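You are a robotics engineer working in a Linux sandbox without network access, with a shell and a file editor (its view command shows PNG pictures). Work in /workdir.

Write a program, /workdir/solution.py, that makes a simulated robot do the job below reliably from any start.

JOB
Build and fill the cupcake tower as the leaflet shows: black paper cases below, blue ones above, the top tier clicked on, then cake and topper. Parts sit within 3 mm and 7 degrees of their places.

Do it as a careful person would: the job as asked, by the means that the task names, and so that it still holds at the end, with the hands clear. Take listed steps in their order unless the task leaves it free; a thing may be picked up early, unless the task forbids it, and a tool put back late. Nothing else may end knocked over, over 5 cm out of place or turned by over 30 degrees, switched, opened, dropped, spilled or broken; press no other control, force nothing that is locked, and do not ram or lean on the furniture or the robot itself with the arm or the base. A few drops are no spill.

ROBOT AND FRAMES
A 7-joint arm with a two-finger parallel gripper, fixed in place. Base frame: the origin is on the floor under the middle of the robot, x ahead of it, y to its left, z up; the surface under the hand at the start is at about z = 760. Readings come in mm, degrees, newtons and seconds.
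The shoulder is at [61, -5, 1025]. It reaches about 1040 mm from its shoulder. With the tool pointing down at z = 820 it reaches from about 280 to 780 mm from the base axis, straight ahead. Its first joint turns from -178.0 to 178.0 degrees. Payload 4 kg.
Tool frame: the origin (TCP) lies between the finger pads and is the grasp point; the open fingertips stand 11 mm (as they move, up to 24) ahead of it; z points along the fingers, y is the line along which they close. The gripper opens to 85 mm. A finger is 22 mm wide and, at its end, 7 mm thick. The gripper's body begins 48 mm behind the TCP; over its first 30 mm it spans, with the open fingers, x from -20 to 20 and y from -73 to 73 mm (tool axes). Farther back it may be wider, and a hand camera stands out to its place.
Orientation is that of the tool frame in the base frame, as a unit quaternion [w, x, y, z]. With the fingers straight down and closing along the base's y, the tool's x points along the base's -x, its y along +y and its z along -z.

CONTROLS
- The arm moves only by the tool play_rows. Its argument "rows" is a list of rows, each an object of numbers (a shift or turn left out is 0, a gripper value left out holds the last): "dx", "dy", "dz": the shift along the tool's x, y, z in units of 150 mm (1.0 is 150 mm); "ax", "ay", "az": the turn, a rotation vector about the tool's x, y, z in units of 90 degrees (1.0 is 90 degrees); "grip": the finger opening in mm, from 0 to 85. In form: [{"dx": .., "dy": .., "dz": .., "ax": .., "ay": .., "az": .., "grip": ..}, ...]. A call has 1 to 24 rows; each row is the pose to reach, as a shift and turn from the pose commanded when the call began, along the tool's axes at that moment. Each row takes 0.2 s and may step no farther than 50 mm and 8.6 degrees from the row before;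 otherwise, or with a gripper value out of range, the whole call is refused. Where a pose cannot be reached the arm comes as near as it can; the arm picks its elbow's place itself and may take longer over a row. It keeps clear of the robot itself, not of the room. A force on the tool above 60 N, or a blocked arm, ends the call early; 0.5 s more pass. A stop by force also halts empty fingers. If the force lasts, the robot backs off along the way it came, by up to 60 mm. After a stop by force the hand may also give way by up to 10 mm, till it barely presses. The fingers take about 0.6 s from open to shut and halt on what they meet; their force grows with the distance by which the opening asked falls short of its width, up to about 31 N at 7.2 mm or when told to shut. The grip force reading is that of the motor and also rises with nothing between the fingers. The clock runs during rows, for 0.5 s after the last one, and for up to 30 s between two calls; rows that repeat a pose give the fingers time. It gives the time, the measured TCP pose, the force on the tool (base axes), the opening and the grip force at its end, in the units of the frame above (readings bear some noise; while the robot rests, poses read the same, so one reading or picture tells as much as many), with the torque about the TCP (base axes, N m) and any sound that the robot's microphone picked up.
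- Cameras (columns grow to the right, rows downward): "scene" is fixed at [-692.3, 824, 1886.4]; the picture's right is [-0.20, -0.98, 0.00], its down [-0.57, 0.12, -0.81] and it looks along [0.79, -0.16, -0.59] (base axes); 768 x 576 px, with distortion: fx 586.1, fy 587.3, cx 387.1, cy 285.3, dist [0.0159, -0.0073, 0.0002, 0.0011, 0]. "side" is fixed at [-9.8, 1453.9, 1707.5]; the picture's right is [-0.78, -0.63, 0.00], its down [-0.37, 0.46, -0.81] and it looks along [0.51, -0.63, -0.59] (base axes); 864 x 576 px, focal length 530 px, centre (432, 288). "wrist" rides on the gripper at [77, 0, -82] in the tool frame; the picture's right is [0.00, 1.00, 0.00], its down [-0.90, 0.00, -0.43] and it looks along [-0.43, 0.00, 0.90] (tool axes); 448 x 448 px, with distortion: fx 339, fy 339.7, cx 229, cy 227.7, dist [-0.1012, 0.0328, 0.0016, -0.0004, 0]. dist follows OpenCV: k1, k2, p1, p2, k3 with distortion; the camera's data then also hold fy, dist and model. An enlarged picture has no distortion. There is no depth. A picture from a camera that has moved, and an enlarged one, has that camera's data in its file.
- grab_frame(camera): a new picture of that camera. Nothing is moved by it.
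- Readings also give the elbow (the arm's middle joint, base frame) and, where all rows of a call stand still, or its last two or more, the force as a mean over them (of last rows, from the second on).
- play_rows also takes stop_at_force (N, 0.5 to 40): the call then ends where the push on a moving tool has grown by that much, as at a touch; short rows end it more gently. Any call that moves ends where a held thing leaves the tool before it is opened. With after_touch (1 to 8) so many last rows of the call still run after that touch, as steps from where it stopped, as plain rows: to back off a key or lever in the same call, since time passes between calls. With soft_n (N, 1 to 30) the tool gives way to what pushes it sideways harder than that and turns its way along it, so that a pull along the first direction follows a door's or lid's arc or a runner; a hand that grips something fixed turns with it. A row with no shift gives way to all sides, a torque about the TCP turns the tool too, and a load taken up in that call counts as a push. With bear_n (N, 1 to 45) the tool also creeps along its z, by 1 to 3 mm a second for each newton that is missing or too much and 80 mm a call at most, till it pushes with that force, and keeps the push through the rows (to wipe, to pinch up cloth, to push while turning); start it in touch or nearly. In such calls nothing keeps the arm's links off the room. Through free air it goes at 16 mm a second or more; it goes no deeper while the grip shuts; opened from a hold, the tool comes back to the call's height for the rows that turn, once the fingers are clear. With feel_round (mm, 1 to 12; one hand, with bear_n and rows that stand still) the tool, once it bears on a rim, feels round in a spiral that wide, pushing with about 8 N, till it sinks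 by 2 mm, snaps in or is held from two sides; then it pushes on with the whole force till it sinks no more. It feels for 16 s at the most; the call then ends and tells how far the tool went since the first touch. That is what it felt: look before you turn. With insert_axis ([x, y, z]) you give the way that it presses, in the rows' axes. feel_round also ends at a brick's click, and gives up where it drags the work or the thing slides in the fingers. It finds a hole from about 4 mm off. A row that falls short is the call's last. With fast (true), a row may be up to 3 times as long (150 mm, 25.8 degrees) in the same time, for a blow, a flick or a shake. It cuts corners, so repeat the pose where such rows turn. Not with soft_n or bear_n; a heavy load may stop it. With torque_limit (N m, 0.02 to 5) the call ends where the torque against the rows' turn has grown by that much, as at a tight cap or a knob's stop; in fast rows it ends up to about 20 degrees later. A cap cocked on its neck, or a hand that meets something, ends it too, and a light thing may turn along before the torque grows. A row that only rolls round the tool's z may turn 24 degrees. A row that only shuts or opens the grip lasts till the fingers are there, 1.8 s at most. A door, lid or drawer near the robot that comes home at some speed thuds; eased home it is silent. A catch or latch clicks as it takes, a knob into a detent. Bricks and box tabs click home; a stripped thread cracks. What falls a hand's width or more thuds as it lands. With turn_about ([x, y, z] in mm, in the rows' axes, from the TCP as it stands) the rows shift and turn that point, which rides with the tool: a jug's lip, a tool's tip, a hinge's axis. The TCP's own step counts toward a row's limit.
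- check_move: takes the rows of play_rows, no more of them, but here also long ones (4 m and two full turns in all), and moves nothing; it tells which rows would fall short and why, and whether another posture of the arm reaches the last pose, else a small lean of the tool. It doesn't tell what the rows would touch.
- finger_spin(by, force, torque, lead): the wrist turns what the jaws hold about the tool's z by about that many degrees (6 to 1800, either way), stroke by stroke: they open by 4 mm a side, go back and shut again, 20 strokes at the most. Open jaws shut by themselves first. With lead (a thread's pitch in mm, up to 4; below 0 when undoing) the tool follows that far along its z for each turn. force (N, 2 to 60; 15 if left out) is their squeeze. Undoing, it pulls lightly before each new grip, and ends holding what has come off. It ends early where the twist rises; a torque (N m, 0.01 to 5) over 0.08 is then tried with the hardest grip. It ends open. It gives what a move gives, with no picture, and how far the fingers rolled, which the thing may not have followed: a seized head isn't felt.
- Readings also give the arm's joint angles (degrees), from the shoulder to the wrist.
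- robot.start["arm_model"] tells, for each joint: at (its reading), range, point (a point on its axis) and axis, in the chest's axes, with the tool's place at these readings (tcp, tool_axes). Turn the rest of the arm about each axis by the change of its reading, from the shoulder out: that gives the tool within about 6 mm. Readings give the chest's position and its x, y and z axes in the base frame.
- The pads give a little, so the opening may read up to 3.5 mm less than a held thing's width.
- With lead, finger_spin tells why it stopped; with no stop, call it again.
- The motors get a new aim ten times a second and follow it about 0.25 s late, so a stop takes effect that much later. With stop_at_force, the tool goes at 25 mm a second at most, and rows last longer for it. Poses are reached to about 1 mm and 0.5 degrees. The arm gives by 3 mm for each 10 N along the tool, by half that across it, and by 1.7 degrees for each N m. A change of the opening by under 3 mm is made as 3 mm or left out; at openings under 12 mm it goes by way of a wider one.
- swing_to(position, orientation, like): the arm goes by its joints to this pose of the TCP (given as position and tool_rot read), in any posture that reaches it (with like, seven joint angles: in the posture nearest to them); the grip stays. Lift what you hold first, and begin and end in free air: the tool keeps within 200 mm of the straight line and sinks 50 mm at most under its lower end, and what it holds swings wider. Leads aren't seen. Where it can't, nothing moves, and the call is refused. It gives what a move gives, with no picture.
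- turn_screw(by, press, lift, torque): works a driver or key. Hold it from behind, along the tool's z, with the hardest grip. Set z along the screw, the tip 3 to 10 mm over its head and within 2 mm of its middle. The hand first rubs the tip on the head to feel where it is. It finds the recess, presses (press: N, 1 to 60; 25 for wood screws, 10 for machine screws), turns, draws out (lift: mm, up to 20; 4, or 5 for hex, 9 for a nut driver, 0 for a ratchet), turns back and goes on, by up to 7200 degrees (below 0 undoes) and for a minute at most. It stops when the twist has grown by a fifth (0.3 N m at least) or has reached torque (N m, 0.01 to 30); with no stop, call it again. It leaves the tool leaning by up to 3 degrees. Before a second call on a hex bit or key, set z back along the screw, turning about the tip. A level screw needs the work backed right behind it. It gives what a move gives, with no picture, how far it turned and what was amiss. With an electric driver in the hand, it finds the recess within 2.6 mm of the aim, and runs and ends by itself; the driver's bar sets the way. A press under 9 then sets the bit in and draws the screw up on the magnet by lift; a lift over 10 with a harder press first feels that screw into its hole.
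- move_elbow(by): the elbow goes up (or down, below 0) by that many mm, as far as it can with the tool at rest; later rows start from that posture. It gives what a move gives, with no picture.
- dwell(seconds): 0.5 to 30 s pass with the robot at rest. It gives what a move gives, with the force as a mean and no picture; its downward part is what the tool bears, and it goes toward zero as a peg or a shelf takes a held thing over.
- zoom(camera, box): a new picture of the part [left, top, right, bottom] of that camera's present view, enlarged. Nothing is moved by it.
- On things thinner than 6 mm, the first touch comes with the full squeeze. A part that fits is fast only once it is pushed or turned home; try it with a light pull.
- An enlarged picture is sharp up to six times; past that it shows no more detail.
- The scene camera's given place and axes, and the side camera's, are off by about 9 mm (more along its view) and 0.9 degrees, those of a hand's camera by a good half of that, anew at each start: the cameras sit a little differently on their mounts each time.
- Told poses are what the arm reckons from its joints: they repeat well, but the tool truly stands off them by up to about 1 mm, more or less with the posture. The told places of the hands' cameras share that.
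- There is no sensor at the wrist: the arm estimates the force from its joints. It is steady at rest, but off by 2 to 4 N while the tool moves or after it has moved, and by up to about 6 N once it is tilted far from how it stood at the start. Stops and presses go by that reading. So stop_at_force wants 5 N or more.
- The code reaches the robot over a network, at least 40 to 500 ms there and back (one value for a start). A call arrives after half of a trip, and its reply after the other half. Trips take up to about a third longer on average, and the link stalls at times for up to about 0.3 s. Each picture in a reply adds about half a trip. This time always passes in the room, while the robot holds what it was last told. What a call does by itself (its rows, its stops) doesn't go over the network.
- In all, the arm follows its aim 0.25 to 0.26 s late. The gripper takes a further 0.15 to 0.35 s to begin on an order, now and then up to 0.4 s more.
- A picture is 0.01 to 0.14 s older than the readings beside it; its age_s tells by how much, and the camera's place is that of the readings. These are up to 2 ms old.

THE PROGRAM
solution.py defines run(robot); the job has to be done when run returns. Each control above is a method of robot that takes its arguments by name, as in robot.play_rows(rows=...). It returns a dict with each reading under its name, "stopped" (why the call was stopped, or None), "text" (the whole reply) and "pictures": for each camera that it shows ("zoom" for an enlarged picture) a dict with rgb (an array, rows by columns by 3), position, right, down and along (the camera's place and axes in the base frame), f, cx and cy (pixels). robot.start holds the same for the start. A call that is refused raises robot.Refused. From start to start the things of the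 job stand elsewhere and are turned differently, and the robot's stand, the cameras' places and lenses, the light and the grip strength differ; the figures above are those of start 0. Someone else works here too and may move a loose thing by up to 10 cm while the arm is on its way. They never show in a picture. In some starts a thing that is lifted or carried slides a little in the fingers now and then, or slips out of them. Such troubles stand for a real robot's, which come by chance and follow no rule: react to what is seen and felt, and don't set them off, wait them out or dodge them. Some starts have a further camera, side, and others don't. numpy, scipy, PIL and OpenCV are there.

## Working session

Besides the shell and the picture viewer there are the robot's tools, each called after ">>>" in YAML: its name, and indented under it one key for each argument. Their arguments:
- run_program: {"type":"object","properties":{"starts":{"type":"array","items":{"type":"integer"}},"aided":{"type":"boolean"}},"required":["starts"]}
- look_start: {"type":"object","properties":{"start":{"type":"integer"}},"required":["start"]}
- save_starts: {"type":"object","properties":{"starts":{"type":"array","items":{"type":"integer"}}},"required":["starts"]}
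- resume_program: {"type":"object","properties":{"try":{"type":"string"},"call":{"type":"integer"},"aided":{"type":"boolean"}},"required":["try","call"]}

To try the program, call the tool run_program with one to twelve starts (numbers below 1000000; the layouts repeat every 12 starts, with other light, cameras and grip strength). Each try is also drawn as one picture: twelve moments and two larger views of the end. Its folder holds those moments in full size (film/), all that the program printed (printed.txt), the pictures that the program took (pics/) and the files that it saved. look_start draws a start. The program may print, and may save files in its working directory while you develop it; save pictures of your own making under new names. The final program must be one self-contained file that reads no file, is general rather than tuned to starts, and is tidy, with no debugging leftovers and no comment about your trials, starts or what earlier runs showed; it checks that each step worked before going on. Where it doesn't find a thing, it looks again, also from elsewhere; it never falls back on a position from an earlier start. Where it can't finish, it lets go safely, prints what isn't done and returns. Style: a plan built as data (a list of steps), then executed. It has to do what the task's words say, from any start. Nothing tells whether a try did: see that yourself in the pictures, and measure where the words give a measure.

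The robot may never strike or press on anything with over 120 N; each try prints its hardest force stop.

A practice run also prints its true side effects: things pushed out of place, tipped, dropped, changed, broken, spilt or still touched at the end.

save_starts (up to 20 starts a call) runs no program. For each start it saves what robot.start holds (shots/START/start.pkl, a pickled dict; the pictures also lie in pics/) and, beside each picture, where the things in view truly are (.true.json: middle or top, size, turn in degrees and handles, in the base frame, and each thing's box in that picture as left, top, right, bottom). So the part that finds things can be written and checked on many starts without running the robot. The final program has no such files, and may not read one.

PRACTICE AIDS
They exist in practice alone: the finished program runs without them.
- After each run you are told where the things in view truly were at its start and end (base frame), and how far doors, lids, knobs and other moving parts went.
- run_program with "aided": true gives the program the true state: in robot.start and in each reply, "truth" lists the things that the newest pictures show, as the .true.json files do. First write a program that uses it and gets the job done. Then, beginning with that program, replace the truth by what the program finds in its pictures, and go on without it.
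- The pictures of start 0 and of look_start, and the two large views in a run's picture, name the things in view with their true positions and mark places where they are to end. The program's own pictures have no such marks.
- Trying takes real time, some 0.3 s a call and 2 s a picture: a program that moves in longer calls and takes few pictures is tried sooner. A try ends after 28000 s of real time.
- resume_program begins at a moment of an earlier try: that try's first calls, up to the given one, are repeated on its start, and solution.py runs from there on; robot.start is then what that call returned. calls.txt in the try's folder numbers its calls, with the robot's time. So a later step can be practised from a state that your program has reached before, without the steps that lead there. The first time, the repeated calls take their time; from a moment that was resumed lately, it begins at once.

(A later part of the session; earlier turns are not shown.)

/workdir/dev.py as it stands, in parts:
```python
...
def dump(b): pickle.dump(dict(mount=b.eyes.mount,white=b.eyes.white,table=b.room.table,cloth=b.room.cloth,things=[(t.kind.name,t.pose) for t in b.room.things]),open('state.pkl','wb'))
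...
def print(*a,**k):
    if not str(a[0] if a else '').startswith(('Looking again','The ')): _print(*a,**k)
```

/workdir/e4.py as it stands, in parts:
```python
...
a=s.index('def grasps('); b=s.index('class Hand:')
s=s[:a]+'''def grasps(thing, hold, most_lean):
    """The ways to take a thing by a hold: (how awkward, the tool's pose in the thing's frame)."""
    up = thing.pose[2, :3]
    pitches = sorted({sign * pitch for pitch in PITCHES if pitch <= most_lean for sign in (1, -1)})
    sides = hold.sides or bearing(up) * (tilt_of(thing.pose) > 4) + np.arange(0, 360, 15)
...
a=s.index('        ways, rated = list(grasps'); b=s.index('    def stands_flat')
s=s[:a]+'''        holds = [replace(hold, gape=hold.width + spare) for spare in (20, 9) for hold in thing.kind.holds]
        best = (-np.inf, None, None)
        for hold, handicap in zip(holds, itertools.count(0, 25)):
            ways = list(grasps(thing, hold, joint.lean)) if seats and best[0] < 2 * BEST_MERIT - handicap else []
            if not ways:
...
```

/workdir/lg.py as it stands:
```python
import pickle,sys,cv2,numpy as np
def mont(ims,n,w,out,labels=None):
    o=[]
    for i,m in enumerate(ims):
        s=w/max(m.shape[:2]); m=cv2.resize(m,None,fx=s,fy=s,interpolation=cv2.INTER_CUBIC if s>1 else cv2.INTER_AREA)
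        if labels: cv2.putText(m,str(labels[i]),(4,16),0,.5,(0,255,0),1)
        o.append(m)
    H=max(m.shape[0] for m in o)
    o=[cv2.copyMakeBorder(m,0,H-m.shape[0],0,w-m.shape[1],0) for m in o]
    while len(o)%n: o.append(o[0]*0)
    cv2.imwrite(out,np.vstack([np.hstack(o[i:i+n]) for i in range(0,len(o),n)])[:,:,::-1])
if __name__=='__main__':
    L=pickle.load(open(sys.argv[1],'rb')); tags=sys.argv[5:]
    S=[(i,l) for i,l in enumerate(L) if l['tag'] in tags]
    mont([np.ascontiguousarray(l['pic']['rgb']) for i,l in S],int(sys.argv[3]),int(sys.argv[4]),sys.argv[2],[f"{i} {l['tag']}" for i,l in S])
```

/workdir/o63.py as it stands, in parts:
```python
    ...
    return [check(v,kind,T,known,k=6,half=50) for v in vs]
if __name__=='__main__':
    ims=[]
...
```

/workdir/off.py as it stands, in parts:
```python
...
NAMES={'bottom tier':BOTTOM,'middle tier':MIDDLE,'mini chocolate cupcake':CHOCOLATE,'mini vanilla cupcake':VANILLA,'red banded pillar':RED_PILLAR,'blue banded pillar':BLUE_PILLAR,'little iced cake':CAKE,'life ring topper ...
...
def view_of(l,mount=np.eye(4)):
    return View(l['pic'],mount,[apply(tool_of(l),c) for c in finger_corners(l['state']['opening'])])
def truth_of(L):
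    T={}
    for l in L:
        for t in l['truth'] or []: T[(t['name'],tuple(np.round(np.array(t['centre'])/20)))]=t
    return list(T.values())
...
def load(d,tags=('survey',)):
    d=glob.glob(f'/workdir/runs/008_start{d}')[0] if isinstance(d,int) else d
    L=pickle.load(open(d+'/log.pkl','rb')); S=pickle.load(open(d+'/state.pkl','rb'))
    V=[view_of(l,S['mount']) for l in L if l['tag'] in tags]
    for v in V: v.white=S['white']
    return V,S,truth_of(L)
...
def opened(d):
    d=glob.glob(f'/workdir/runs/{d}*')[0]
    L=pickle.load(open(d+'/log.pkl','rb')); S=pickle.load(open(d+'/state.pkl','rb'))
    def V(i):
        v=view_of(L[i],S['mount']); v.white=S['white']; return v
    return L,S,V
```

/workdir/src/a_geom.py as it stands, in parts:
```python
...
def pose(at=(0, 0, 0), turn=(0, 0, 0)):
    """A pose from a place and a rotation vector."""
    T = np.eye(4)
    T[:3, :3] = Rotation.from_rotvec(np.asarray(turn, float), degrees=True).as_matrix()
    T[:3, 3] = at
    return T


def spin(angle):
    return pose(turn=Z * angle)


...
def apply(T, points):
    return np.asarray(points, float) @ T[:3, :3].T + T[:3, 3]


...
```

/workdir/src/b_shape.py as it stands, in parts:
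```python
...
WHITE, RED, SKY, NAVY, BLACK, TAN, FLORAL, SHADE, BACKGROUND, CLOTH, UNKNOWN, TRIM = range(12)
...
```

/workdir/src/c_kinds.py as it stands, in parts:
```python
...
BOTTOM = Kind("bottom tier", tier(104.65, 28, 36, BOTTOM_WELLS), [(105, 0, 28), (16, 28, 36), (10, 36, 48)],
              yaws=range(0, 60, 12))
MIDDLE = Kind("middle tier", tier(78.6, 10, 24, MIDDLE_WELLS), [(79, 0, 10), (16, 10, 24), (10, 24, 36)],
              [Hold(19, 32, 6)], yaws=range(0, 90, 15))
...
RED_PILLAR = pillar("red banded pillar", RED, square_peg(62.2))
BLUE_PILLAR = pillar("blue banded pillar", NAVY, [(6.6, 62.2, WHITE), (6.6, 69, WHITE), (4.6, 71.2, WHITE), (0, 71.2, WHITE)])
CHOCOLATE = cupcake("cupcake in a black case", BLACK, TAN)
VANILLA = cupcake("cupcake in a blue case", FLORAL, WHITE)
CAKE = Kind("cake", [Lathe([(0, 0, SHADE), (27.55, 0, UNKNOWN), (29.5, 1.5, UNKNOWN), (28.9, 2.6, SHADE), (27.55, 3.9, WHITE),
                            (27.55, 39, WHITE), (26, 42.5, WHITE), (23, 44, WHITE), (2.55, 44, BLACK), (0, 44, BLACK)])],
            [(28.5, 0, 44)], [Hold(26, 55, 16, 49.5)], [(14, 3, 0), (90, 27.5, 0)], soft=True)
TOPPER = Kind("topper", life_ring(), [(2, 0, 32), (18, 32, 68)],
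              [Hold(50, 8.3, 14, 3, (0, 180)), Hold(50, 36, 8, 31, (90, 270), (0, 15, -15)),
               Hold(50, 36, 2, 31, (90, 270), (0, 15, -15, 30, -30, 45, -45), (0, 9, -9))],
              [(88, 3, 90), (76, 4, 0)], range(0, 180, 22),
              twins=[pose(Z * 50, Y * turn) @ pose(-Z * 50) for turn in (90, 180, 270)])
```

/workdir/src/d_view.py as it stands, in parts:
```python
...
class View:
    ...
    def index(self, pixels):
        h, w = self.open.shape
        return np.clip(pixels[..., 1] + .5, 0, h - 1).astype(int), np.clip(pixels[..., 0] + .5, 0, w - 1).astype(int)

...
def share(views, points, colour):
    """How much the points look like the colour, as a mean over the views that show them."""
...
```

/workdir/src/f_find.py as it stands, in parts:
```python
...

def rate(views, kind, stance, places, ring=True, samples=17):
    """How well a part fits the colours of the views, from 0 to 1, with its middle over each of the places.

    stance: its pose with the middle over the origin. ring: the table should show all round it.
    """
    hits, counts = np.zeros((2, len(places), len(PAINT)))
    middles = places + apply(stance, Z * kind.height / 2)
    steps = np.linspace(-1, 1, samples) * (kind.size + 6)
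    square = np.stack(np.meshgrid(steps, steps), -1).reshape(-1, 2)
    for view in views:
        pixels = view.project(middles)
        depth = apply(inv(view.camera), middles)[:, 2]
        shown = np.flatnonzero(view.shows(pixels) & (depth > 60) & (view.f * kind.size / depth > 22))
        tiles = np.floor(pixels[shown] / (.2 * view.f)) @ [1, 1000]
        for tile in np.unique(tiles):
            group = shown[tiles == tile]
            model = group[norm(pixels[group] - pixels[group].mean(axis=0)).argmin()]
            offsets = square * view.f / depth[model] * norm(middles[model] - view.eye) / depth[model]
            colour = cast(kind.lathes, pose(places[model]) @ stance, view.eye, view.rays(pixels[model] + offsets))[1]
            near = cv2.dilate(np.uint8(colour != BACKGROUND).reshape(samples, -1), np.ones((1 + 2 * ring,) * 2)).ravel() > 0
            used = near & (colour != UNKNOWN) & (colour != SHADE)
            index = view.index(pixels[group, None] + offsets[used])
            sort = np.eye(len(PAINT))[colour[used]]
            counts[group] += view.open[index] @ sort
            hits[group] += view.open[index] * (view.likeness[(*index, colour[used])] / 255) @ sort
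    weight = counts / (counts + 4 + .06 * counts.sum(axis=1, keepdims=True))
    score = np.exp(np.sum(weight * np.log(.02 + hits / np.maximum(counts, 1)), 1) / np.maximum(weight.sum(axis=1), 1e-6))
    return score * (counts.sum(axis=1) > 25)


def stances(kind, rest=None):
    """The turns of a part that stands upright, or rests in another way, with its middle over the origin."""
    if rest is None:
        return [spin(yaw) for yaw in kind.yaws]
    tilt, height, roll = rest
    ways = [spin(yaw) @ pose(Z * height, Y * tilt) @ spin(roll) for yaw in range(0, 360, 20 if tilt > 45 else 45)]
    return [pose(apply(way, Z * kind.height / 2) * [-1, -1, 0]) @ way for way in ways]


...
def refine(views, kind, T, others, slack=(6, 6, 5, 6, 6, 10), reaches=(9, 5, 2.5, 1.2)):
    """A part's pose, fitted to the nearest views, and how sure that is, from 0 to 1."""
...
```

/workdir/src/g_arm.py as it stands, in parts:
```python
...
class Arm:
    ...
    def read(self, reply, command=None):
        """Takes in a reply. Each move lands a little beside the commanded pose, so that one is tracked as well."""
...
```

```bash
cd /workdir && cat src/d_view.py; cat o62.py
```

```text
# ---------------------------------------------------------------- pictures

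class View:
    """An enlarged (so undistorted) picture with its camera."""

    def __init__(self, picture, mount=np.eye(4), hidden=(), white=None, blur=4.0):
        self.told = np.eye(4)
        axes = np.array([picture[k] for k in ("right", "down", "along")], float).T
        self.told[:3, :3], self.told[:3, 3] = Rotation.from_matrix(axes).as_matrix(), picture["position"]
        self.camera = self.told @ mount
        self.f, self.centre = picture["f"], np.array([picture["cx"], picture["cy"]]) - .5
        self.rgb = np.ascontiguousarray(picture["rgb"])
        self.white, self.blur = self.palest() if white is None else white, blur
        self.open = np.zeros(self.rgb.shape[:2], np.uint8)
        self.open[3:-3, 3:-3] = 1
        for corners in hidden:
            self.open[self.covered(corners)] = 0

    def covered(self, corners):
        """The pixels on which the convex body with these corners lies."""
        hull = cv2.convexHull(np.int32(np.clip(self.project(corners), -2e4, 2e4)))
        return cv2.fillConvexPoly(np.zeros(self.open.shape, np.uint8), hull, 1) > 0

    def without(self, things, ground=None):
        """A copy in which the things are blanked out; the ground, a thing as well, passes for table in it."""
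        view = copy.copy(self)
        view.open, view.likeness = self.open.copy(), self.likeness.copy()
        for thing in things:
            view.open[self.covered(thing.hull(3))] = 0
        if ground is not None:
            view.likeness[self.covered(ground.hull()), BACKGROUND] = 255
        return view

    @property
    def eye(self):
        return self.camera[:3, 3]

    def project(self, points, camera=None):
        p = apply(inv(self.camera if camera is None else camera), points)
        return self.centre + self.f * p[..., :2] / np.maximum(p[..., 2:], 1.0)

    def rays(self, pixels):
        d = (pixels - self.centre) / self.f
        return unit(np.concatenate([d, np.ones_like(d[..., :1])], -1)) @ self.camera[:3, :3].T

    def index(self, pixels):
        h, w = self.open.shape
        return np.clip(pixels[..., 1] + .5, 0, h - 1).astype(int), np.clip(pixels[..., 0] + .5, 0, w - 1).astype(int)

    def shows(self, pixels):
        return self.open[self.index(pixels)] > 0

    def colours(self, pixels):
        where = [pixels[..., 1], pixels[..., 0]]
        return np.stack([map_coordinates(self.rgb[..., k], where, np.float32, order=1, mode="nearest")
                         for k in range(3)], -1)

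    def palest(self):
        """The colour cast, from the palest pixels that aren't burnt out."""
        rgb = self.rgb[::3, ::3].reshape(-1, 3)
        rgb = rgb[rgb.max(axis=1) < 250]
        white = rgb[rgb.min(axis=1) >= np.percentile(rgb.min(axis=1), 90)].mean(axis=0) + 1
        return white / white.max()

    @cached_property
    def likeness(self):
        """For each pixel and each colour of the shapes, how alike they are (0 to 255); also for cloth and wood."""
        r, g, b = np.moveaxis(cv2.GaussianBlur(self.rgb, (0, 0), .9) / self.white.astype(np.float32) + 12, -1, 0)
        light = np.maximum(np.maximum(r, g), b)
        warm, green = (r - b) / light, (g - (r + b) / 2) / light

        def ramp(value, none, full):
            return np.clip((value - none) / (full - none), 0, 1)

        def near(mask):
            return ramp(cv2.GaussianBlur(mask, (0, 0), self.blur), 0, .12)

        like = {WHITE: ramp(warm, -.3, -.15) * ramp(warm, .33, .2) * ramp(light, 85, 125) * ramp(green, -.15, -.07),
                RED: ramp(green, -.04, -.13) * ramp(warm, .1, .3),
                SKY: ramp(warm, -.65, -.55) * ramp(warm, -.12, -.22) * ramp(green, -.04, -.01) * ramp(light, 80, 115),
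                NAVY: ramp(light, 165, 115) * ramp(warm, .3, .15) * ramp(green, 0, -.04),
                BLACK: ramp(light, 135, 90) * ramp(warm, -.45, -.15),
                FLORAL: ramp(warm, -.72, -.58) * ramp(warm, .12, -.05) * ramp(light, 40, 65),
                TAN: ramp(warm, .17, .3) * ramp(green, -.13, -.06) * ramp(light, 65, 95),
                CLOTH: ramp(warm, -.45, -.6)}
        like[BACKGROUND] = np.maximum(like[CLOTH], like[TAN])
        like[UNKNOWN] = near(ramp(like[BACKGROUND], .5, .2))
        like[TRIM] = near(like[RED]) * near(ramp(light, 125, 85) * (1 - like[RED]) * (1 - like[CLOTH]))
        return np.stack([np.uint8(255 * like.get(colour, 0 * light)) for colour in range(len(PAINT))], -1)


def share(views, points, colour):
    """How much the points look like the colour, as a mean over the views that show them."""
    total, count = np.zeros((2, *points.shape[:-1]))
    for view in views:
        index = view.index(view.project(points))
        total += view.open[index] * (view.likeness[(*index, colour)] / 255)
        count += view.open[index]
    return total / np.maximum(count, 1)


def trace(view, lathes, T, others, pixels):
    """What the model shows at the pixels: distance to the shape, and colour; UNKNOWN where others are in front."""
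    rays = view.rays(pixels)
    depth, colour = cast(lathes, T, view.eye, rays)
    own = np.isfinite(depth)
    nearest = depth
    for other in others:
        d, c = cast(other.kind.lathes, other.pose, view.eye, rays)
        colour, own = np.where(d < nearest, c, colour), own & (d >= nearest)
        nearest = np.minimum(d, nearest)
    return nearest, np.where(view.shows(pixels), colour, UNKNOWN), own


def open_edges(view, lathes, T, others, spacing):
    """The edges of a shape at T that nothing hides: points on the shape, pixels, normals, pixels per mm."""
    eye = apply(inv(T), view.eye)
    rows = [lathe.edges(eye, spacing) for lathe in lathes]
    points = np.vstack([lathe.points(e[:, 0], e[:, 1]) for lathe, e in zip(lathes, rows)])
    onward = np.vstack([lathe.points(e[:, 0] + .01 * (1 - e[:, 2]), e[:, 1] + .01 * e[:, 2])
                        for lathe, e in zip(lathes, rows)])
    pixels = view.project(apply(T, points))
    normals = unit(view.project(apply(T, onward)) - pixels)[:, ::-1] * [1, -1]
    distance = norm(apply(T, points) - view.eye)
    scale = (view.f / distance)[:, None]
    keep = view.shows(pixels) & (trace(view, lathes, T, others, pixels)[0] > distance - 1.5)
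    for other in others:
        keep &= other.distance(apply(T, points)) > -2
    return points[keep], pixels[keep], normals[keep], scale[keep]


def sharpness(views, kind, T):
    """How well a shape's edges show by light and shade alone, as they do on a ground of its own colour."""
    steps = []
    for view in views:
        _, pixels, normals, scale = open_edges(view, kind.lathes, T, (), 1.0)
        lines = pixels[:, None] + np.linspace(-1, 1, 9)[:, None] * (scale * normals)[:, None]
        grey = np.log(view.colours(lines).mean(axis=2) + 20)
        steps.append(np.abs(grey[:, 2:] - grey[:, :-2]).max(axis=1))
    return np.minimum(np.concatenate(steps), .1).mean()


def outline(view, lathes, T, others=(), spacing=2.0):
    """The edges at which a shape at T should show a step in colour: as open_edges, with those steps."""
    points, pixels, normals, scale = open_edges(view, lathes, T, others, spacing)
    (a, far_a), (b, far_b) = ([trace(view, lathes, T, others, pixels + side * gap * scale * normals)[1]
                               for gap in (.06, .8)] for side in (1, -1))
    for side, colours in ((1, (a, far_a)), (-1, (b, far_b))):
        beyond = view.likeness[view.index(pixels + side * (spacing + 1) * scale * normals)]
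        ground = np.select([beyond[:, CLOTH] > 128, beyond[:, WHITE] > 200], [CLOTH, WHITE], BACKGROUND)
        for colour in colours:
            colour[:] = np.where(colour == BACKGROUND, ground, colour)
    near_step, far_step = PAINT[a] - PAINT[b], PAINT[far_a] - PAINT[far_b]
    wood_step = np.subtract(*(PAINT[np.where(colour == BACKGROUND, TAN, colour)] for colour in (a, b)))
    steps = np.stack([unit(near_step + far_step), .7 * unit(wood_step)], 1)     # wood may be brighter than a shaded part
    lit = np.maximum(*(view.colours(pixels + side * scale * normals).max(axis=1) for side in (1, -1))) > 40
    good = lit & (np.max([a, b, far_a, far_b], axis=0) < UNKNOWN) & (np.minimum(norm(near_step), norm(far_step)) > 70)
    good &= (angle_between(near_step, far_step) < 42) & ((np.minimum(a, b) != SKY) | (np.maximum(a, b) != FLORAL))
    return points[good], pixels[good], normals[good], steps[good], scale[good, 0]


def find_edges(view, pixels, normals, steps, scale, reach):
    """Searches across each expected edge; gives the offset (pixels) and the strength of the best step in colour."""
    half = max(reach * np.median(scale), 2.5)
    pitch = max(half / 16, .5)
    offsets = np.arange(-int(half / pitch) - 6, int(half / pitch) + 7) * pitch
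    along = normals[:, ::-1] * [1, -1] * np.maximum(.5 * scale, 1)[:, None]
    lines = pixels[:, None] + offsets[:, None] * normals[:, None]
    patterned = steps[:, 0, 3] != 0
    most = 4 if patterned.any() else 1
    band = np.array([view.colours(lines + k * along[:, None]) for k in range(-most, most + 1)])
    profile = np.dstack([band[most - 1:most + 2].mean(axis=0), 2.5 * band[..., 0].std(axis=0)])
    profile[patterned, :, :3] = band[:, patterned].mean(axis=0)
    width = max(1.0, 1.5 * pitch) / pitch
    contrast = np.einsum("nkc,nsc->snk", profile, steps)
    slope = gaussian_filter1d(contrast, width, order=1, mode="nearest").max(axis=0) * width * 2.5
    peaks = (slope >= np.roll(slope, 1, 1)) & (slope >= np.roll(slope, -1, 1)) & (np.abs(offsets) <= half)
    rated = np.where(peaks & view.shows(lines), np.minimum(slope, 90 + .2 * slope), 0) * np.exp(-(offsets / half) ** 2)
    best, n = np.clip(rated.argmax(axis=1), 1, len(offsets) - 2), np.arange(len(pixels))
    low, mid, high = slope[n, best - 1], slope[n, best], slope[n, best + 1]
    shift = np.clip(.5 * (high - low) / np.maximum(2 * mid - low - high, 1e-6), -1, 1)
    return offsets[best] + shift * pitch, np.where(rated[n, best] > 0, mid, 0)


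from off import *
# re-runs the survey of a recovery: o62.py RUN step first last
L,S,V=opened(sys.argv[1]); N=pickle.load(open(glob.glob(f'runs/{sys.argv[1]}*')[0]+'/snaps.pkl','rb'))[int(sys.argv[2])]
seated=[Thing(KINDS[n],T,True) for n,T,s in N['things'] if s]; loose=[Thing(KINDS[n],T) for n,T,s in N['things'] if not s]
kinds=[s.kind for s,d in zip(make_plan(),N['done']) if d is None]
e=Eyes.__new__(Eyes); e.room=Room(760,S['table'],None,seated); t0=time.time()
idx=[i for i in range(int(sys.argv[3]),int(sys.argv[4])+1) if L[i]['tag']=='survey']
sure,doubt=find(e.grounds([V(i) for i in idx],seated),Counter(kinds),seated,loose)
print(sys.argv[1:],len(idx),'views %.0fs'%(time.time()-t0),len(kinds),len(sure),[(t.kind.name[-10:],t.middle.round(),round(tilt_of(t.pose))) for t in sure if tilt_of(t.pose)>10 or t.pose[2,3]>775],'doubt',[(t.kind.name[-10:],t.middle.round(),round(tilt_of(t.pose))) for t in doubt])
```

```bash
cd /workdir && export OMP_NUM_THREADS=1 && cat > o70.py <<'EOF'
from off import *
L,S,V=opened(sys.argv[1]); idx=[i for i,l in enumerate(L) if l['tag']=='survey'][:8]
print('white',S['white'],idx)
mont([L[i]['pic']['rgb'] for i in (idx[0],idx[1],idx[6],idx[7])],2,520,'v/a.png')
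views=[V(i) for i in idx]
for t in truth_of([L[i] for i in idx]):
    k=NAMES[t['name']]
    if k in (CHOCOLATE,VANILLA):
        T=pose(np.array(t['centre'])-Z*24)@spin(t['yaw'])
        r0=rate(views,k,T,np.zeros((1,3)))[0]; T2,met=refine(views,k,T,[])
        print(k.name[-10:],t['centre'],'share %.2f rate %.2f met %.2f rate %.2f'%(share(views,apply(T,Z*38)[None],UNKNOWN)[0],r0,met,rate(views,k,T2,np.zeros((1,3)))[0]))
EOF
python3 o70.py 046_start300
```

```text
white [1.         0.93653145 0.8445015 ] [10, 11, 12, 13, 14, 15, 16, 17]
black case [163.0, 811.0, 793.0] share 1.00 rate 0.53 met 0.65 rate 0.52
black case [272.0, 705.0, 793.0] share 1.00 rate 0.55 met 0.66 rate 0.56
black case [119.0, 661.0, 793.0] share 1.00 rate 0.41 met 0.66 rate 0.41
black case [297.0, 603.0, 793.0] share 1.00 rate 0.65 met 0.82 rate 0.64
black case [26.0, 704.0, 793.0] share 1.00 rate 0.52 met 0.80 rate 0.52
black case [166.0, 596.0, 793.0] share 1.00 rate 0.51 met 0.66 rate 0.51
 blue case [217.0, 758.0, 793.0] share 1.00 rate 0.64 met 0.58 rate 0.65
 blue case [110.0, 756.0, 793.0] share 1.00 rate 0.55 met 0.70 rate 0.55
 blue case [219.0, 650.0, 793.0] share 1.00 rate 0.60 met 0.64 rate 0.62
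 blue case [196.0, 523.0, 793.0] share 1.00 rate 0.76 met 0.84 rate 0.77
```

View /workdir/v/a.png

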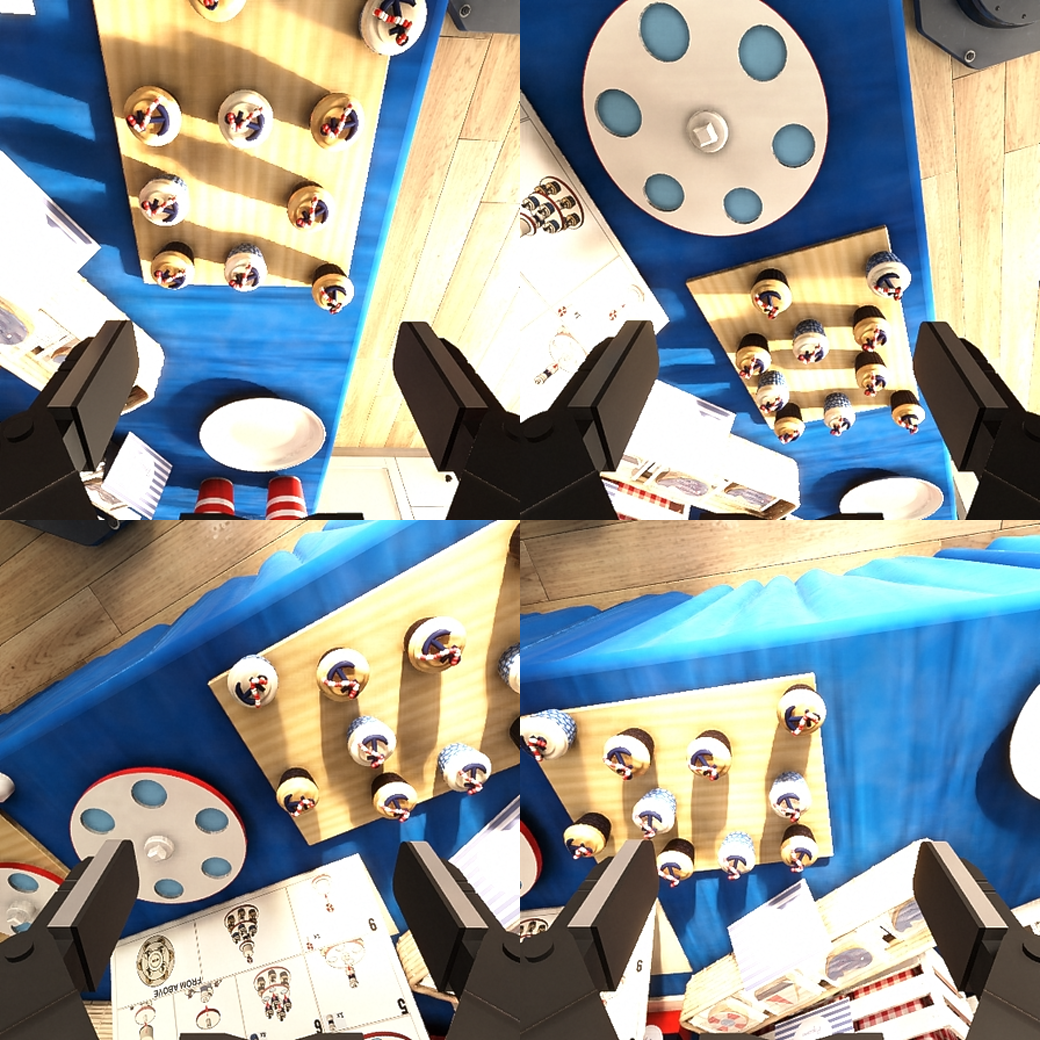

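```bash
cd /workdir && export OMP_NUM_THREADS=1 && ls shots | wc -l && ls shots | sort -n | tr '\n' ' ' | cut -c1-600; echo; sed -n 1,30p src/b_shape.py | head -40; cat > o71.py <<'EOF'
from off import *
import inspect as I
CN='BACKGROUND WHITE RED SKY NAVY BLACK FLORAL TAN CLOTH TRIM'.split()
src=open('src/f_find.py').read(); body=src[src.index('def rate'):src.index('def stances')].replace('def rate','def terms').replace('return score * (counts.sum(axis=1) > 25)','return score,hits[0],counts[0]'); exec(body)
def show(views,k,T):
    s,h,c=terms(views,k,T,np.zeros((1,3)))
    return '%.2f '%s[0]+' '.join('%s %.2f(%d)'%(n[:4],h[globals()[n]]/c[globals()[n]],c[globals()[n]]) for n in CN if c[globals()[n]]>0)
if __name__=='__main__':
  L,S,V=opened(sys.argv[1]); idx=[i for i,l in enumerate(L) if l['tag']=='survey'][:8]
  views=[V(i) for i in idx]
  for t in truth_of([L[i] for i in idx]):
    k=NAMES[t['name']]
    if k is BOTTOM: continue
    T=pose([*t['centre'][:2],769])@spin(t['yaw']); print(k.name[-10:],show(views,k,T))
EOF
python3 o71.py 046_start300
```

```text
33
0 1 2 3 4 5 6 7 8 9 10 11 70 1202 1207 1209 1210 1211 1214 1219 1221 1222 1223 1226 1231 1234 1238 1243 1246 1250 1258 1262 1270 

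# ---------------------------------------------------------------- shapes

WHITE, RED, SKY, NAVY, BLACK, TAN, FLORAL, SHADE, BACKGROUND, CLOTH, UNKNOWN, TRIM = range(12)
PAINT = np.array([(225, 220, 215), (205, 35, 35), (130, 180, 210), (25, 30, 75), (35, 30, 35), (270, 225, 155),
                  (95, 125, 180), (150, 145, 140), (110, 120, 125), (15, 100, 240), (0, 0, 0), (0, 0, 0)], float)
PAINT = np.c_[PAINT, 130 * (np.arange(len(PAINT)) == FLORAL)]       # red, green, blue and how patterned it is


class Lathe:
    """A turned surface: corners (radius, height, colour of the stretch that follows), about the z of a frame.

    holes: (x, y, radius) of what is cut out. stripes: the width in degrees of four red stripes.
    """

    def __init__(self, corners, frame=np.eye(4), holes=(), stripes=0.0):
        corners = np.array(corners, float)
        self.corners, self.colours = corners[:, :2], corners[:-1, 2].astype(int)
        self.frame, self.into = frame, inv(frame)
        self.holes, self.stripes = holes, stripes

    def cast(self, eye, rays):
        """Distance to the first hit of each ray, and the colour there."""
        o, d = apply(self.into, eye), (rays @ self.into[:3, :3].T)[:, None, :]
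        start, step = self.corners[:-1], np.diff(self.corners, axis=0)
        nr, nz = unit(step)[:, 1], -unit(step)[:, 0]
        level = nr * start[:, 0] + nz * start[:, 1]
        rest = level - nz * o[2]
        a = nr ** 2 * (d[..., 0] ** 2 + d[..., 1] ** 2) - (nz * d[..., 2]) ** 2
        b = nr ** 2 * (o[0] * d[..., 0] + o[1] * d[..., 1]) + rest * nz * d[..., 2]
        c = nr ** 2 * (o[0] ** 2 + o[1] ** 2) - rest ** 2
black case 0.53 BACK 0.75(86) BLAC 0.71(31) TAN 0.40(54) TRIM 0.28(26)
black case 0.55 BACK 0.78(156) BLAC 0.78(56) TAN 0.35(83) TRIM 0.35(55)
black case 0.41 BACK 0.38(164) BLAC 0.52(42) TAN 0.44(84) TRIM 0.27(57)
black case 0.65 BACK 0.90(116) BLAC 0.82(45) TAN 0.38(67) TRIM 0.52(40)
black case 0.52 BACK 0.63(82) BLAC 0.52(20) TAN 0.42(40) TRIM 0.44(32)
black case 0.51 BACK 0.57(158) BLAC 0.53(36) TAN 0.49(89) TRIM 0.40(61)
 blue case 0.64 BACK 0.56(168) WHIT 0.87(92) FLOR 0.79(60) TRIM 0.37(50)
 blue case 0.55 BACK 0.69(84) WHIT 0.95(47) FLOR 0.60(24) TRIM 0.17(33)
 blue case 0.60 BACK 0.73(159) WHIT 0.82(85) FLOR 0.82(44) TRIM 0.22(59)
 blue case 0.76 BACK 0.79(131) WHIT 0.90(76) FLOR 0.79(28) TRIM 0.54(52)
ded pillar 0.90 BACK 0.91(134) WHIT 0.91(92) RED 0.79(22)
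ded pillar 0.62 BACK 0.82(78) WHIT 0.78(84) NAVY 0.18(11)
iddle tier 0.93 BACK 0.89(152) WHIT 0.99(235) RED 0.71(17) SKY 0.97(76)
cake 0.87 BACK 0.90(152) WHIT 0.94(283) BLAC 0.20(3)
topper 0.80 BACK 0.86(53) WHIT 0.75(17) RED 0.70(11)
```

```bash
cd /workdir && export OMP_NUM_THREADS=1 && cat > o72.py <<'EOF'
# collects the first survey (8 views) of every logged start into one small file each
from off import *
os.makedirs('surv',exist_ok=True); seen={os.path.basename(f)[:-4] for f in glob.glob('surv/*.pkl')}
for d in sorted(glob.glob('runs/0*_start*'),reverse=True):
    n=d.split('start')[1]
    if n in seen or int(d[5:8])<24 or not os.path.exists(d+'/state.pkl') or not os.path.exists(d+'/log.pkl'): continue
    L=pickle.load(open(d+'/log.pkl','rb')); S=pickle.load(open(d+'/state.pkl','rb'))
    idx=[i for i,l in enumerate(L) if l['tag']=='survey'][:8]; cal=[i for i,l in enumerate(L) if l['tag']=='cal' and idx and i<idx[0]]
    if len(idx)<8 or len(cal)<5 or not L[idx[0]]['truth']: continue
    pickle.dump((dict(S),[L[i] for i in idx],[L[i] for i in cal]),open(f'surv/{n}.pkl','wb')); seen.add(n)
print(len(seen))
EOF
python3 o72.py; cat > o73.py <<'EOF'
from off import *
def opens(n):
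    S,Ls,cal=pickle.load(open(f'surv/{n}.pkl','rb')); V=[view_of(l,S['mount']) for l in Ls]
    for v in V: v.white=S['white']
    return S,Ls,V
NS=sorted(int(os.path.basename(f)[:-4]) for f in glob.glob('surv/*.pkl'))
def stats(n):
    S,Ls,V=opens(n); r={}
    for t in truth_of(Ls):
        k=NAMES[t['name']]
        if k is BOTTOM or t['tilt']>3: continue
        T=pose([*t['centre'][:2],769 if t['centre'][2]>{CHOCOLATE:788,VANILLA:788,RED_PILLAR:801,BLUE_PILLAR:799,CAKE:786}.get(k,0) else 760])@spin(t['yaw'])
        r.setdefault(k,[]).append(rate(V,k,T,np.zeros((1,3)))[0])
    rgb=np.array([v.rgb[::4,::4] for v in V])
    return n,(rgb.max(-1)>250).mean(),np.median(rgb.max(-1)),[min(r.get(k,[1])) for k in (CHOCOLATE,VANILLA,RED_PILLAR,BLUE_PILLAR,MIDDLE,CAKE,TOPPER)]
if __name__=='__main__':
    from multiprocessing import Pool
    R=Pool(2).map(stats,NS); A=np.array([r[3] for r in R])
    print('choc van red blue mid cake topper; percentiles 0,5,25,50'); print(np.percentile(A,[0,5,25,50],axis=0).round(2))
    print('burnt',np.percentile([r[1] for r in R],[0,25,50,75,95,100]).round(2),'median',np.percentile([r[2] for r in R],[0,5,25,50,75,95,100]))
    for r in sorted(R,key=lambda r:min(r[3]))[:14]: print(r[0],'%.2f %d'%r[1:3],np.round(r[3],2))
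EOF
time python3 o73.py
```

```text
76
choc van red blue mid cake topper; percentiles 0,5,25,50
[[0.41 0.55 0.79 0.69 0.83 0.74 0.58]
 [0.67 0.7  0.84 0.76 0.86 0.76 0.69]
 [0.74 0.76 0.86 0.8  0.9  0.83 0.77]
 [0.77 0.79 0.88 0.84 0.92 0.88 0.81]]
burnt [0.   0.01 0.03 0.06 0.13 0.28] median [118.   128.   142.75 151.   157.5  167.   193.  ]
300 0.28 193 [0.41 0.55 0.9  0.88 0.93 0.87 0.8 ]
301 0.03 157 [0.8  0.76 0.86 0.76 0.87 0.74 0.58]
1013 0.08 160 [0.63 0.62 0.82 0.84 0.85 0.78 0.75]
74 0.03 152 [0.76 0.78 0.85 0.78 0.88 0.76 0.64]
56 0.03 133 [0.64 0.71 0.88 1.   0.91 0.87 0.76]
43 0.05 150 [0.65 0.78 0.88 0.81 0.93 0.88 0.74]
65 0.08 157 [0.79 0.67 0.9  0.89 0.93 0.84 0.84]
311 0.06 160 [0.67 0.72 1.   0.78 0.86 0.77 0.7 ]
83 0.03 139 [0.82 0.78 1.   0.81 0.92 0.88 0.68]
44 0.14 157 [0.69 0.78 0.86 1.   0.91 0.86 0.8 ]
38 0.02 138 [0.8  0.82 0.88 0.84 0.92 0.83 0.69]
88 0.00 118 [0.81 0.7  0.79 0.69 0.83 0.74 0.77]
72 0.00 130 [0.8  0.72 0.85 0.89 0.84 0.83 0.7 ]
1008 0.04 151 [0.7  0.76 0.9  0.82 0.94 0.79 0.8 ]
real	0m10.610s
user	0m18.478s
sys	0m1.528s
```

>>> save_starts:
  starts: [300,400,401,402,403,404,405,406,407,408,409,410,411,412,413,414,415,416,417,418]

```text
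shots/300: start.pkl, pics/000_scene.true.json, pics/000_wrist.true.json, pics/000_side.true.json
shots/400: start.pkl, pics/000_scene.true.json, pics/000_wrist.true.json, pics/000_side.true.json
shots/401: start.pkl, pics/000_scene.true.json, pics/000_wrist.true.json, pics/000_side.true.json
shots/402: start.pkl, pics/000_scene.true.json, pics/000_wrist.true.json, pics/000_side.true.json
shots/403: start.pkl, pics/000_scene.true.json, pics/000_wrist.true.json, pics/000_side.true.json
shots/404: start.pkl, pics/000_scene.true.json, pics/000_wrist.true.json, pics/000_side.true.json
shots/405: start.pkl, pics/000_scene.true.json, pics/000_wrist.true.json, pics/000_side.true.json
shots/406: start.pkl, pics/000_scene.true.json, pics/000_wrist.true.json, pics/000_side.true.json
shots/407: start.pkl, pics/000_scene.true.json, pics/000_wrist.true.json, pics/000_side.true.json
shots/408: start.pkl, pics/000_scene.true.json, pics/000_wrist.true.json, pics/000_side.true.json
shots/409: start.pkl, pics/000_scene.true.json, pics/000_wrist.true.json, pics/000_side.true.json
shots/410: start.pkl, pics/000_scene.true.json, pics/000_wrist.true.json, pics/000_side.true.json
shots/411: start.pkl, pics/000_scene.true.json, pics/000_wrist.true.json, pics/000_side.true.json
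shots/412: start.pkl, pics/000_scene.true.json, pics/000_wrist.true.json, pics/000_side.true.json
shots/413: start.pkl, pics/000_scene.true.json, pics/000_wrist.true.json, pics/000_side.true.json
shots/414: start.pkl, pics/000_scene.true.json, pics/000_wrist.true.json, pics/000_side.true.json
shots/415: start.pkl, pics/000_scene.true.json, pics/000_wrist.true.json, pics/000_side.true.json
shots/416: start.pkl, pics/000_scene.true.json, pics/000_wrist.true.json, pics/000_side.true.json
shots/417: start.pkl, pics/000_scene.true.json, pics/000_wrist.true.json, pics/000_side.true.json
shots/418: start.pkl, pics/000_scene.true.json, pics/000_wrist.true.json, pics/000_side.true.json
```

```bash
cd /workdir; ls shots/300 shots/300/pics; du -sh shots/300; df -h . | tail -1
```

```text
shots/300:
pics
start.pkl

shots/300/pics:
000_scene.json
000_scene.png
000_scene.true.json
000_side.json
000_side.png
000_side.true.json
000_wrist.json
000_wrist.png
000_wrist.true.json
5.1M	shots/300
/dev/vda        252G   18G   64G  22% /
```

>>> save_starts:
  starts: [419,420,421,422,423,424,425,426,427,428,429,430,431,432,433,434,435,436,437,438]

```text
shots/419: start.pkl, pics/000_scene.true.json, pics/000_wrist.true.json, pics/000_side.true.json
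shots/420: start.pkl, pics/000_scene.true.json, pics/000_wrist.true.json, pics/000_side.true.json
shots/421: start.pkl, pics/000_scene.true.json, pics/000_wrist.true.json, pics/000_side.true.json
shots/422: start.pkl, pics/000_scene.true.json, pics/000_wrist.true.json, pics/000_side.true.json
shots/423: start.pkl, pics/000_scene.true.json, pics/000_wrist.true.json, pics/000_side.true.json
shots/424: start.pkl, pics/000_scene.true.json, pics/000_wrist.true.json, pics/000_side.true.json
shots/425: start.pkl, pics/000_scene.true.json, pics/000_wrist.true.json, pics/000_side.true.json
shots/426: start.pkl, pics/000_scene.true.json, pics/000_wrist.true.json, pics/000_side.true.json
shots/427: start.pkl, pics/000_scene.true.json, pics/000_wrist.true.json, pics/000_side.true.json
shots/428: start.pkl, pics/000_scene.true.json, pics/000_wrist.true.json, pics/000_side.true.json
shots/429: start.pkl, pics/000_scene.true.json, pics/000_wrist.true.json, pics/000_side.true.json
shots/430: start.pkl, pics/000_scene.true.json, pics/000_wrist.true.json, pics/000_side.true.json
shots/431: start.pkl, pics/000_scene.true.json, pics/000_wrist.true.json, pics/000_side.true.json
shots/432: start.pkl, pics/000_scene.true.json, pics/000_wrist.true.json, pics/000_side.true.json
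shots/433: start.pkl, pics/000_scene.true.json, pics/000_wrist.true.json, pics/000_side.true.json
shots/434: start.pkl, pics/000_scene.true.json, pics/000_wrist.true.json, pics/000_side.true.json
shots/435: start.pkl, pics/000_scene.true.json, pics/000_wrist.true.json, pics/000_side.true.json
shots/436: start.pkl, pics/000_scene.true.json, pics/000_wrist.true.json, pics/000_side.true.json
shots/437: start.pkl, pics/000_scene.true.json, pics/000_wrist.true.json, pics/000_side.true.json
shots/438: start.pkl, pics/000_scene.true.json, pics/000_wrist.true.json, pics/000_side.true.json
```

>>> save_starts:
  starts: [439,440,441,442,443,444,445,446,447,448,449,450,451,452,453,454,455,456,457,458]

```text
shots/439: start.pkl, pics/000_scene.true.json, pics/000_wrist.true.json, pics/000_side.true.json
shots/440: start.pkl, pics/000_scene.true.json, pics/000_wrist.true.json, pics/000_side.true.json
shots/441: start.pkl, pics/000_scene.true.json, pics/000_wrist.true.json, pics/000_side.true.json
shots/442: start.pkl, pics/000_scene.true.json, pics/000_wrist.true.json, pics/000_side.true.json
shots/443: start.pkl, pics/000_scene.true.json, pics/000_wrist.true.json, pics/000_side.true.json
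shots/444: start.pkl, pics/000_scene.true.json, pics/000_wrist.true.json, pics/000_side.true.json
shots/445: start.pkl, pics/000_scene.true.json, pics/000_wrist.true.json, pics/000_side.true.json
shots/446: start.pkl, pics/000_scene.true.json, pics/000_wrist.true.json, pics/000_side.true.json
shots/447: start.pkl, pics/000_scene.true.json, pics/000_wrist.true.json, pics/000_side.true.json
shots/448: start.pkl, pics/000_scene.true.json, pics/000_wrist.true.json, pics/000_side.true.json
shots/449: start.pkl, pics/000_scene.true.json, pics/000_wrist.true.json, pics/000_side.true.json
shots/450: start.pkl, pics/000_scene.true.json, pics/000_wrist.true.json, pics/000_side.true.json
shots/451: start.pkl, pics/000_scene.true.json, pics/000_wrist.true.json, pics/000_side.true.json
shots/452: start.pkl, pics/000_scene.true.json, pics/000_wrist.true.json, pics/000_side.true.json
shots/453: start.pkl, pics/000_scene.true.json, pics/000_wrist.true.json, pics/000_side.true.json
shots/454: start.pkl, pics/000_scene.true.json, pics/000_wrist.true.json, pics/000_side.true.json
shots/455: start.pkl, pics/000_scene.true.json, pics/000_wrist.true.json, pics/000_side.true.json
shots/456: start.pkl, pics/000_scene.true.json, pics/000_wrist.true.json, pics/000_side.true.json
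shots/457: start.pkl, pics/000_scene.true.json, pics/000_wrist.true.json, pics/000_side.true.json
shots/458: start.pkl, pics/000_scene.true.json, pics/000_wrist.true.json, pics/000_side.true.json
```

>>> save_starts:
  starts: [459,460,461,462,463,464,465,466,467,468,469,470,471,472,473,474,475,476,477,478]

```text
shots/459: start.pkl, pics/000_scene.true.json, pics/000_wrist.true.json, pics/000_side.true.json
shots/460: start.pkl, pics/000_scene.true.json, pics/000_wrist.true.json, pics/000_side.true.json
shots/461: start.pkl, pics/000_scene.true.json, pics/000_wrist.true.json, pics/000_side.true.json
shots/462: start.pkl, pics/000_scene.true.json, pics/000_wrist.true.json, pics/000_side.true.json
shots/463: start.pkl, pics/000_scene.true.json, pics/000_wrist.true.json, pics/000_side.true.json
shots/464: start.pkl, pics/000_scene.true.json, pics/000_wrist.true.json, pics/000_side.true.json
shots/465: start.pkl, pics/000_scene.true.json, pics/000_wrist.true.json, pics/000_side.true.json
shots/466: start.pkl, pics/000_scene.true.json, pics/000_wrist.true.json, pics/000_side.true.json
shots/467: start.pkl, pics/000_scene.true.json, pics/000_wrist.true.json, pics/000_side.true.json
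shots/468: start.pkl, pics/000_scene.true.json, pics/000_wrist.true.json, pics/000_side.true.json
shots/469: start.pkl, pics/000_scene.true.json, pics/000_wrist.true.json, pics/000_side.true.json
shots/470: start.pkl, pics/000_scene.true.json, pics/000_wrist.true.json, pics/000_side.true.json
shots/471: start.pkl, pics/000_scene.true.json, pics/000_wrist.true.json, pics/000_side.true.json
shots/472: start.pkl, pics/000_scene.true.json, pics/000_wrist.true.json, pics/000_side.true.json
shots/473: start.pkl, pics/000_scene.true.json, pics/000_wrist.true.json, pics/000_side.true.json
shots/474: start.pkl, pics/000_scene.true.json, pics/000_wrist.true.json, pics/000_side.true.json
shots/475: start.pkl, pics/000_scene.true.json, pics/000_wrist.true.json, pics/000_side.true.json
shots/476: start.pkl, pics/000_scene.true.json, pics/000_wrist.true.json, pics/000_side.true.json
shots/477: start.pkl, pics/000_scene.true.json, pics/000_wrist.true.json, pics/000_side.true.json
shots/478: start.pkl, pics/000_scene.true.json, pics/000_wrist.true.json, pics/000_side.true.json
```

>>> save_starts:
  starts: [479,480,481,482,483,484,485,486,487,488,489,490,491,492,493,494,495,496,497,498]

```text
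shots/479: start.pkl, pics/000_scene.true.json, pics/000_wrist.true.json, pics/000_side.true.json
shots/480: start.pkl, pics/000_scene.true.json, pics/000_wrist.true.json, pics/000_side.true.json
shots/481: start.pkl, pics/000_scene.true.json, pics/000_wrist.true.json, pics/000_side.true.json
shots/482: start.pkl, pics/000_scene.true.json, pics/000_wrist.true.json, pics/000_side.true.json
shots/483: start.pkl, pics/000_scene.true.json, pics/000_wrist.true.json, pics/000_side.true.json
shots/484: start.pkl, pics/000_scene.true.json, pics/000_wrist.true.json, pics/000_side.true.json
shots/485: start.pkl, pics/000_scene.true.json, pics/000_wrist.true.json, pics/000_side.true.json
shots/486: start.pkl, pics/000_scene.true.json, pics/000_wrist.true.json, pics/000_side.true.json
shots/487: start.pkl, pics/000_scene.true.json, pics/000_wrist.true.json, pics/000_side.true.json
shots/488: start.pkl, pics/000_scene.true.json, pics/000_wrist.true.json, pics/000_side.true.json
shots/489: start.pkl, pics/000_scene.true.json, pics/000_wrist.true.json, pics/000_side.true.json
shots/490: start.pkl, pics/000_scene.true.json, pics/000_wrist.true.json, pics/000_side.true.json
shots/491: start.pkl, pics/000_scene.true.json, pics/000_wrist.true.json, pics/000_side.true.json
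shots/492: start.pkl, pics/000_scene.true.json, pics/000_wrist.true.json, pics/000_side.true.json
shots/493: start.pkl, pics/000_scene.true.json, pics/000_wrist.true.json, pics/000_side.true.json
shots/494: start.pkl, pics/000_scene.true.json, pics/000_wrist.true.json, pics/000_side.true.json
shots/495: start.pkl, pics/000_scene.true.json, pics/000_wrist.true.json, pics/000_side.true.json
shots/496: start.pkl, pics/000_scene.true.json, pics/000_wrist.true.json, pics/000_side.true.json
shots/497: start.pkl, pics/000_scene.true.json, pics/000_wrist.true.json, pics/000_side.true.json
shots/498: start.pkl, pics/000_scene.true.json, pics/000_wrist.true.json, pics/000_side.true.json
```

>>> save_starts:
  starts: [499,500,501,502,503,504,505,506,507,508,509,510,511,512,513,514,515,516,517,518]

```text
shots/499: start.pkl, pics/000_scene.true.json, pics/000_wrist.true.json, pics/000_side.true.json
shots/500: start.pkl, pics/000_scene.true.json, pics/000_wrist.true.json, pics/000_side.true.json
shots/501: start.pkl, pics/000_scene.true.json, pics/000_wrist.true.json, pics/000_side.true.json
shots/502: start.pkl, pics/000_scene.true.json, pics/000_wrist.true.json, pics/000_side.true.json
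shots/503: start.pkl, pics/000_scene.true.json, pics/000_wrist.true.json, pics/000_side.true.json
shots/504: start.pkl, pics/000_scene.true.json, pics/000_wrist.true.json, pics/000_side.true.json
shots/505: start.pkl, pics/000_scene.true.json, pics/000_wrist.true.json, pics/000_side.true.json
shots/506: start.pkl, pics/000_scene.true.json, pics/000_wrist.true.json, pics/000_side.true.json
shots/507: start.pkl, pics/000_scene.true.json, pics/000_wrist.true.json, pics/000_side.true.json
shots/508: start.pkl, pics/000_scene.true.json, pics/000_wrist.true.json, pics/000_side.true.json
shots/509: start.pkl, pics/000_scene.true.json, pics/000_wrist.true.json, pics/000_side.true.json
shots/510: start.pkl, pics/000_scene.true.json, pics/000_wrist.true.json, pics/000_side.true.json
shots/511: start.pkl, pics/000_scene.true.json, pics/000_wrist.true.json, pics/000_side.true.json
shots/512: start.pkl, pics/000_scene.true.json, pics/000_wrist.true.json, pics/000_side.true.json
shots/513: start.pkl, pics/000_scene.true.json, pics/000_wrist.true.json, pics/000_side.true.json
shots/514: start.pkl, pics/000_scene.true.json, pics/000_wrist.true.json, pics/000_side.true.json
shots/515: start.pkl, pics/000_scene.true.json, pics/000_wrist.true.json, pics/000_side.true.json
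shots/516: start.pkl, pics/000_scene.true.json, pics/000_wrist.true.json, pics/000_side.true.json
shots/517: start.pkl, pics/000_scene.true.json, pics/000_wrist.true.json, pics/000_side.true.json
shots/518: start.pkl, pics/000_scene.true.json, pics/000_wrist.true.json, pics/000_side.true.json
```

>>> save_starts:
  starts: [519,520,521,522,523,524,525,526,527,528,529,530,531,532,533,534,535,536,537,538]

```text
shots/519: start.pkl, pics/000_scene.true.json, pics/000_wrist.true.json, pics/000_side.true.json
shots/520: start.pkl, pics/000_scene.true.json, pics/000_wrist.true.json, pics/000_side.true.json
shots/521: start.pkl, pics/000_scene.true.json, pics/000_wrist.true.json, pics/000_side.true.json
shots/522: start.pkl, pics/000_scene.true.json, pics/000_wrist.true.json, pics/000_side.true.json
shots/523: start.pkl, pics/000_scene.true.json, pics/000_wrist.true.json, pics/000_side.true.json
shots/524: start.pkl, pics/000_scene.true.json, pics/000_wrist.true.json, pics/000_side.true.json
shots/525: start.pkl, pics/000_scene.true.json, pics/000_wrist.true.json, pics/000_side.true.json
shots/526: start.pkl, pics/000_scene.true.json, pics/000_wrist.true.json, pics/000_side.true.json
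shots/527: start.pkl, pics/000_scene.true.json, pics/000_wrist.true.json, pics/000_side.true.json
shots/528: start.pkl, pics/000_scene.true.json, pics/000_wrist.true.json, pics/000_side.true.json
shots/529: start.pkl, pics/000_scene.true.json, pics/000_wrist.true.json, pics/000_side.true.json
shots/530: start.pkl, pics/000_scene.true.json, pics/000_wrist.true.json, pics/000_side.true.json
shots/531: start.pkl, pics/000_scene.true.json, pics/000_wrist.true.json, pics/000_side.true.json
shots/532: start.pkl, pics/000_scene.true.json, pics/000_wrist.true.json, pics/000_side.true.json
shots/533: start.pkl, pics/000_scene.true.json, pics/000_wrist.true.json, pics/000_side.true.json
shots/534: start.pkl, pics/000_scene.true.json, pics/000_wrist.true.json, pics/000_side.true.json
shots/535: start.pkl, pics/000_scene.true.json, pics/000_wrist.true.json, pics/000_side.true.json
shots/536: start.pkl, pics/000_scene.true.json, pics/000_wrist.true.json, pics/000_side.true.json
shots/537: start.pkl, pics/000_scene.true.json, pics/000_wrist.true.json, pics/000_side.true.json
shots/538: start.pkl, pics/000_scene.true.json, pics/000_wrist.true.json, pics/000_side.true.json
```

>>> save_starts:
  starts: [539,540,541,542,543,544,545,546,547,548,549,550,551,552,553,554,555,556,557,558]

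```text
shots/539: start.pkl, pics/000_scene.true.json, pics/000_wrist.true.json, pics/000_side.true.json
shots/540: start.pkl, pics/000_scene.true.json, pics/000_wrist.true.json, pics/000_side.true.json
shots/541: start.pkl, pics/000_scene.true.json, pics/000_wrist.true.json, pics/000_side.true.json
shots/542: start.pkl, pics/000_scene.true.json, pics/000_wrist.true.json, pics/000_side.true.json
shots/543: start.pkl, pics/000_scene.true.json, pics/000_wrist.true.json, pics/000_side.true.json
shots/544: start.pkl, pics/000_scene.true.json, pics/000_wrist.true.json, pics/000_side.true.json
shots/545: start.pkl, pics/000_scene.true.json, pics/000_wrist.true.json, pics/000_side.true.json
shots/546: start.pkl, pics/000_scene.true.json, pics/000_wrist.true.json, pics/000_side.true.json
shots/547: start.pkl, pics/000_scene.true.json, pics/000_wrist.true.json, pics/000_side.true.json
shots/548: start.pkl, pics/000_scene.true.json, pics/000_wrist.true.json, pics/000_side.true.json
shots/549: start.pkl, pics/000_scene.true.json, pics/000_wrist.true.json, pics/000_side.true.json
shots/550: start.pkl, pics/000_scene.true.json, pics/000_wrist.true.json, pics/000_side.true.json
shots/551: start.pkl, pics/000_scene.true.json, pics/000_wrist.true.json, pics/000_side.true.json
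shots/552: start.pkl, pics/000_scene.true.json, pics/000_wrist.true.json, pics/000_side.true.json
shots/553: start.pkl, pics/000_scene.true.json, pics/000_wrist.true.json, pics/000_side.true.json
shots/554: start.pkl, pics/000_scene.true.json, pics/000_wrist.true.json, pics/000_side.true.json
shots/555: start.pkl, pics/000_scene.true.json, pics/000_wrist.true.json, pics/000_side.true.json
shots/556: start.pkl, pics/000_scene.true.json, pics/000_wrist.true.json, pics/000_side.true.json
shots/557: start.pkl, pics/000_scene.true.json, pics/000_wrist.true.json, pics/000_side.true.json
shots/558: start.pkl, pics/000_scene.true.json, pics/000_wrist.true.json, pics/000_side.true.json
```

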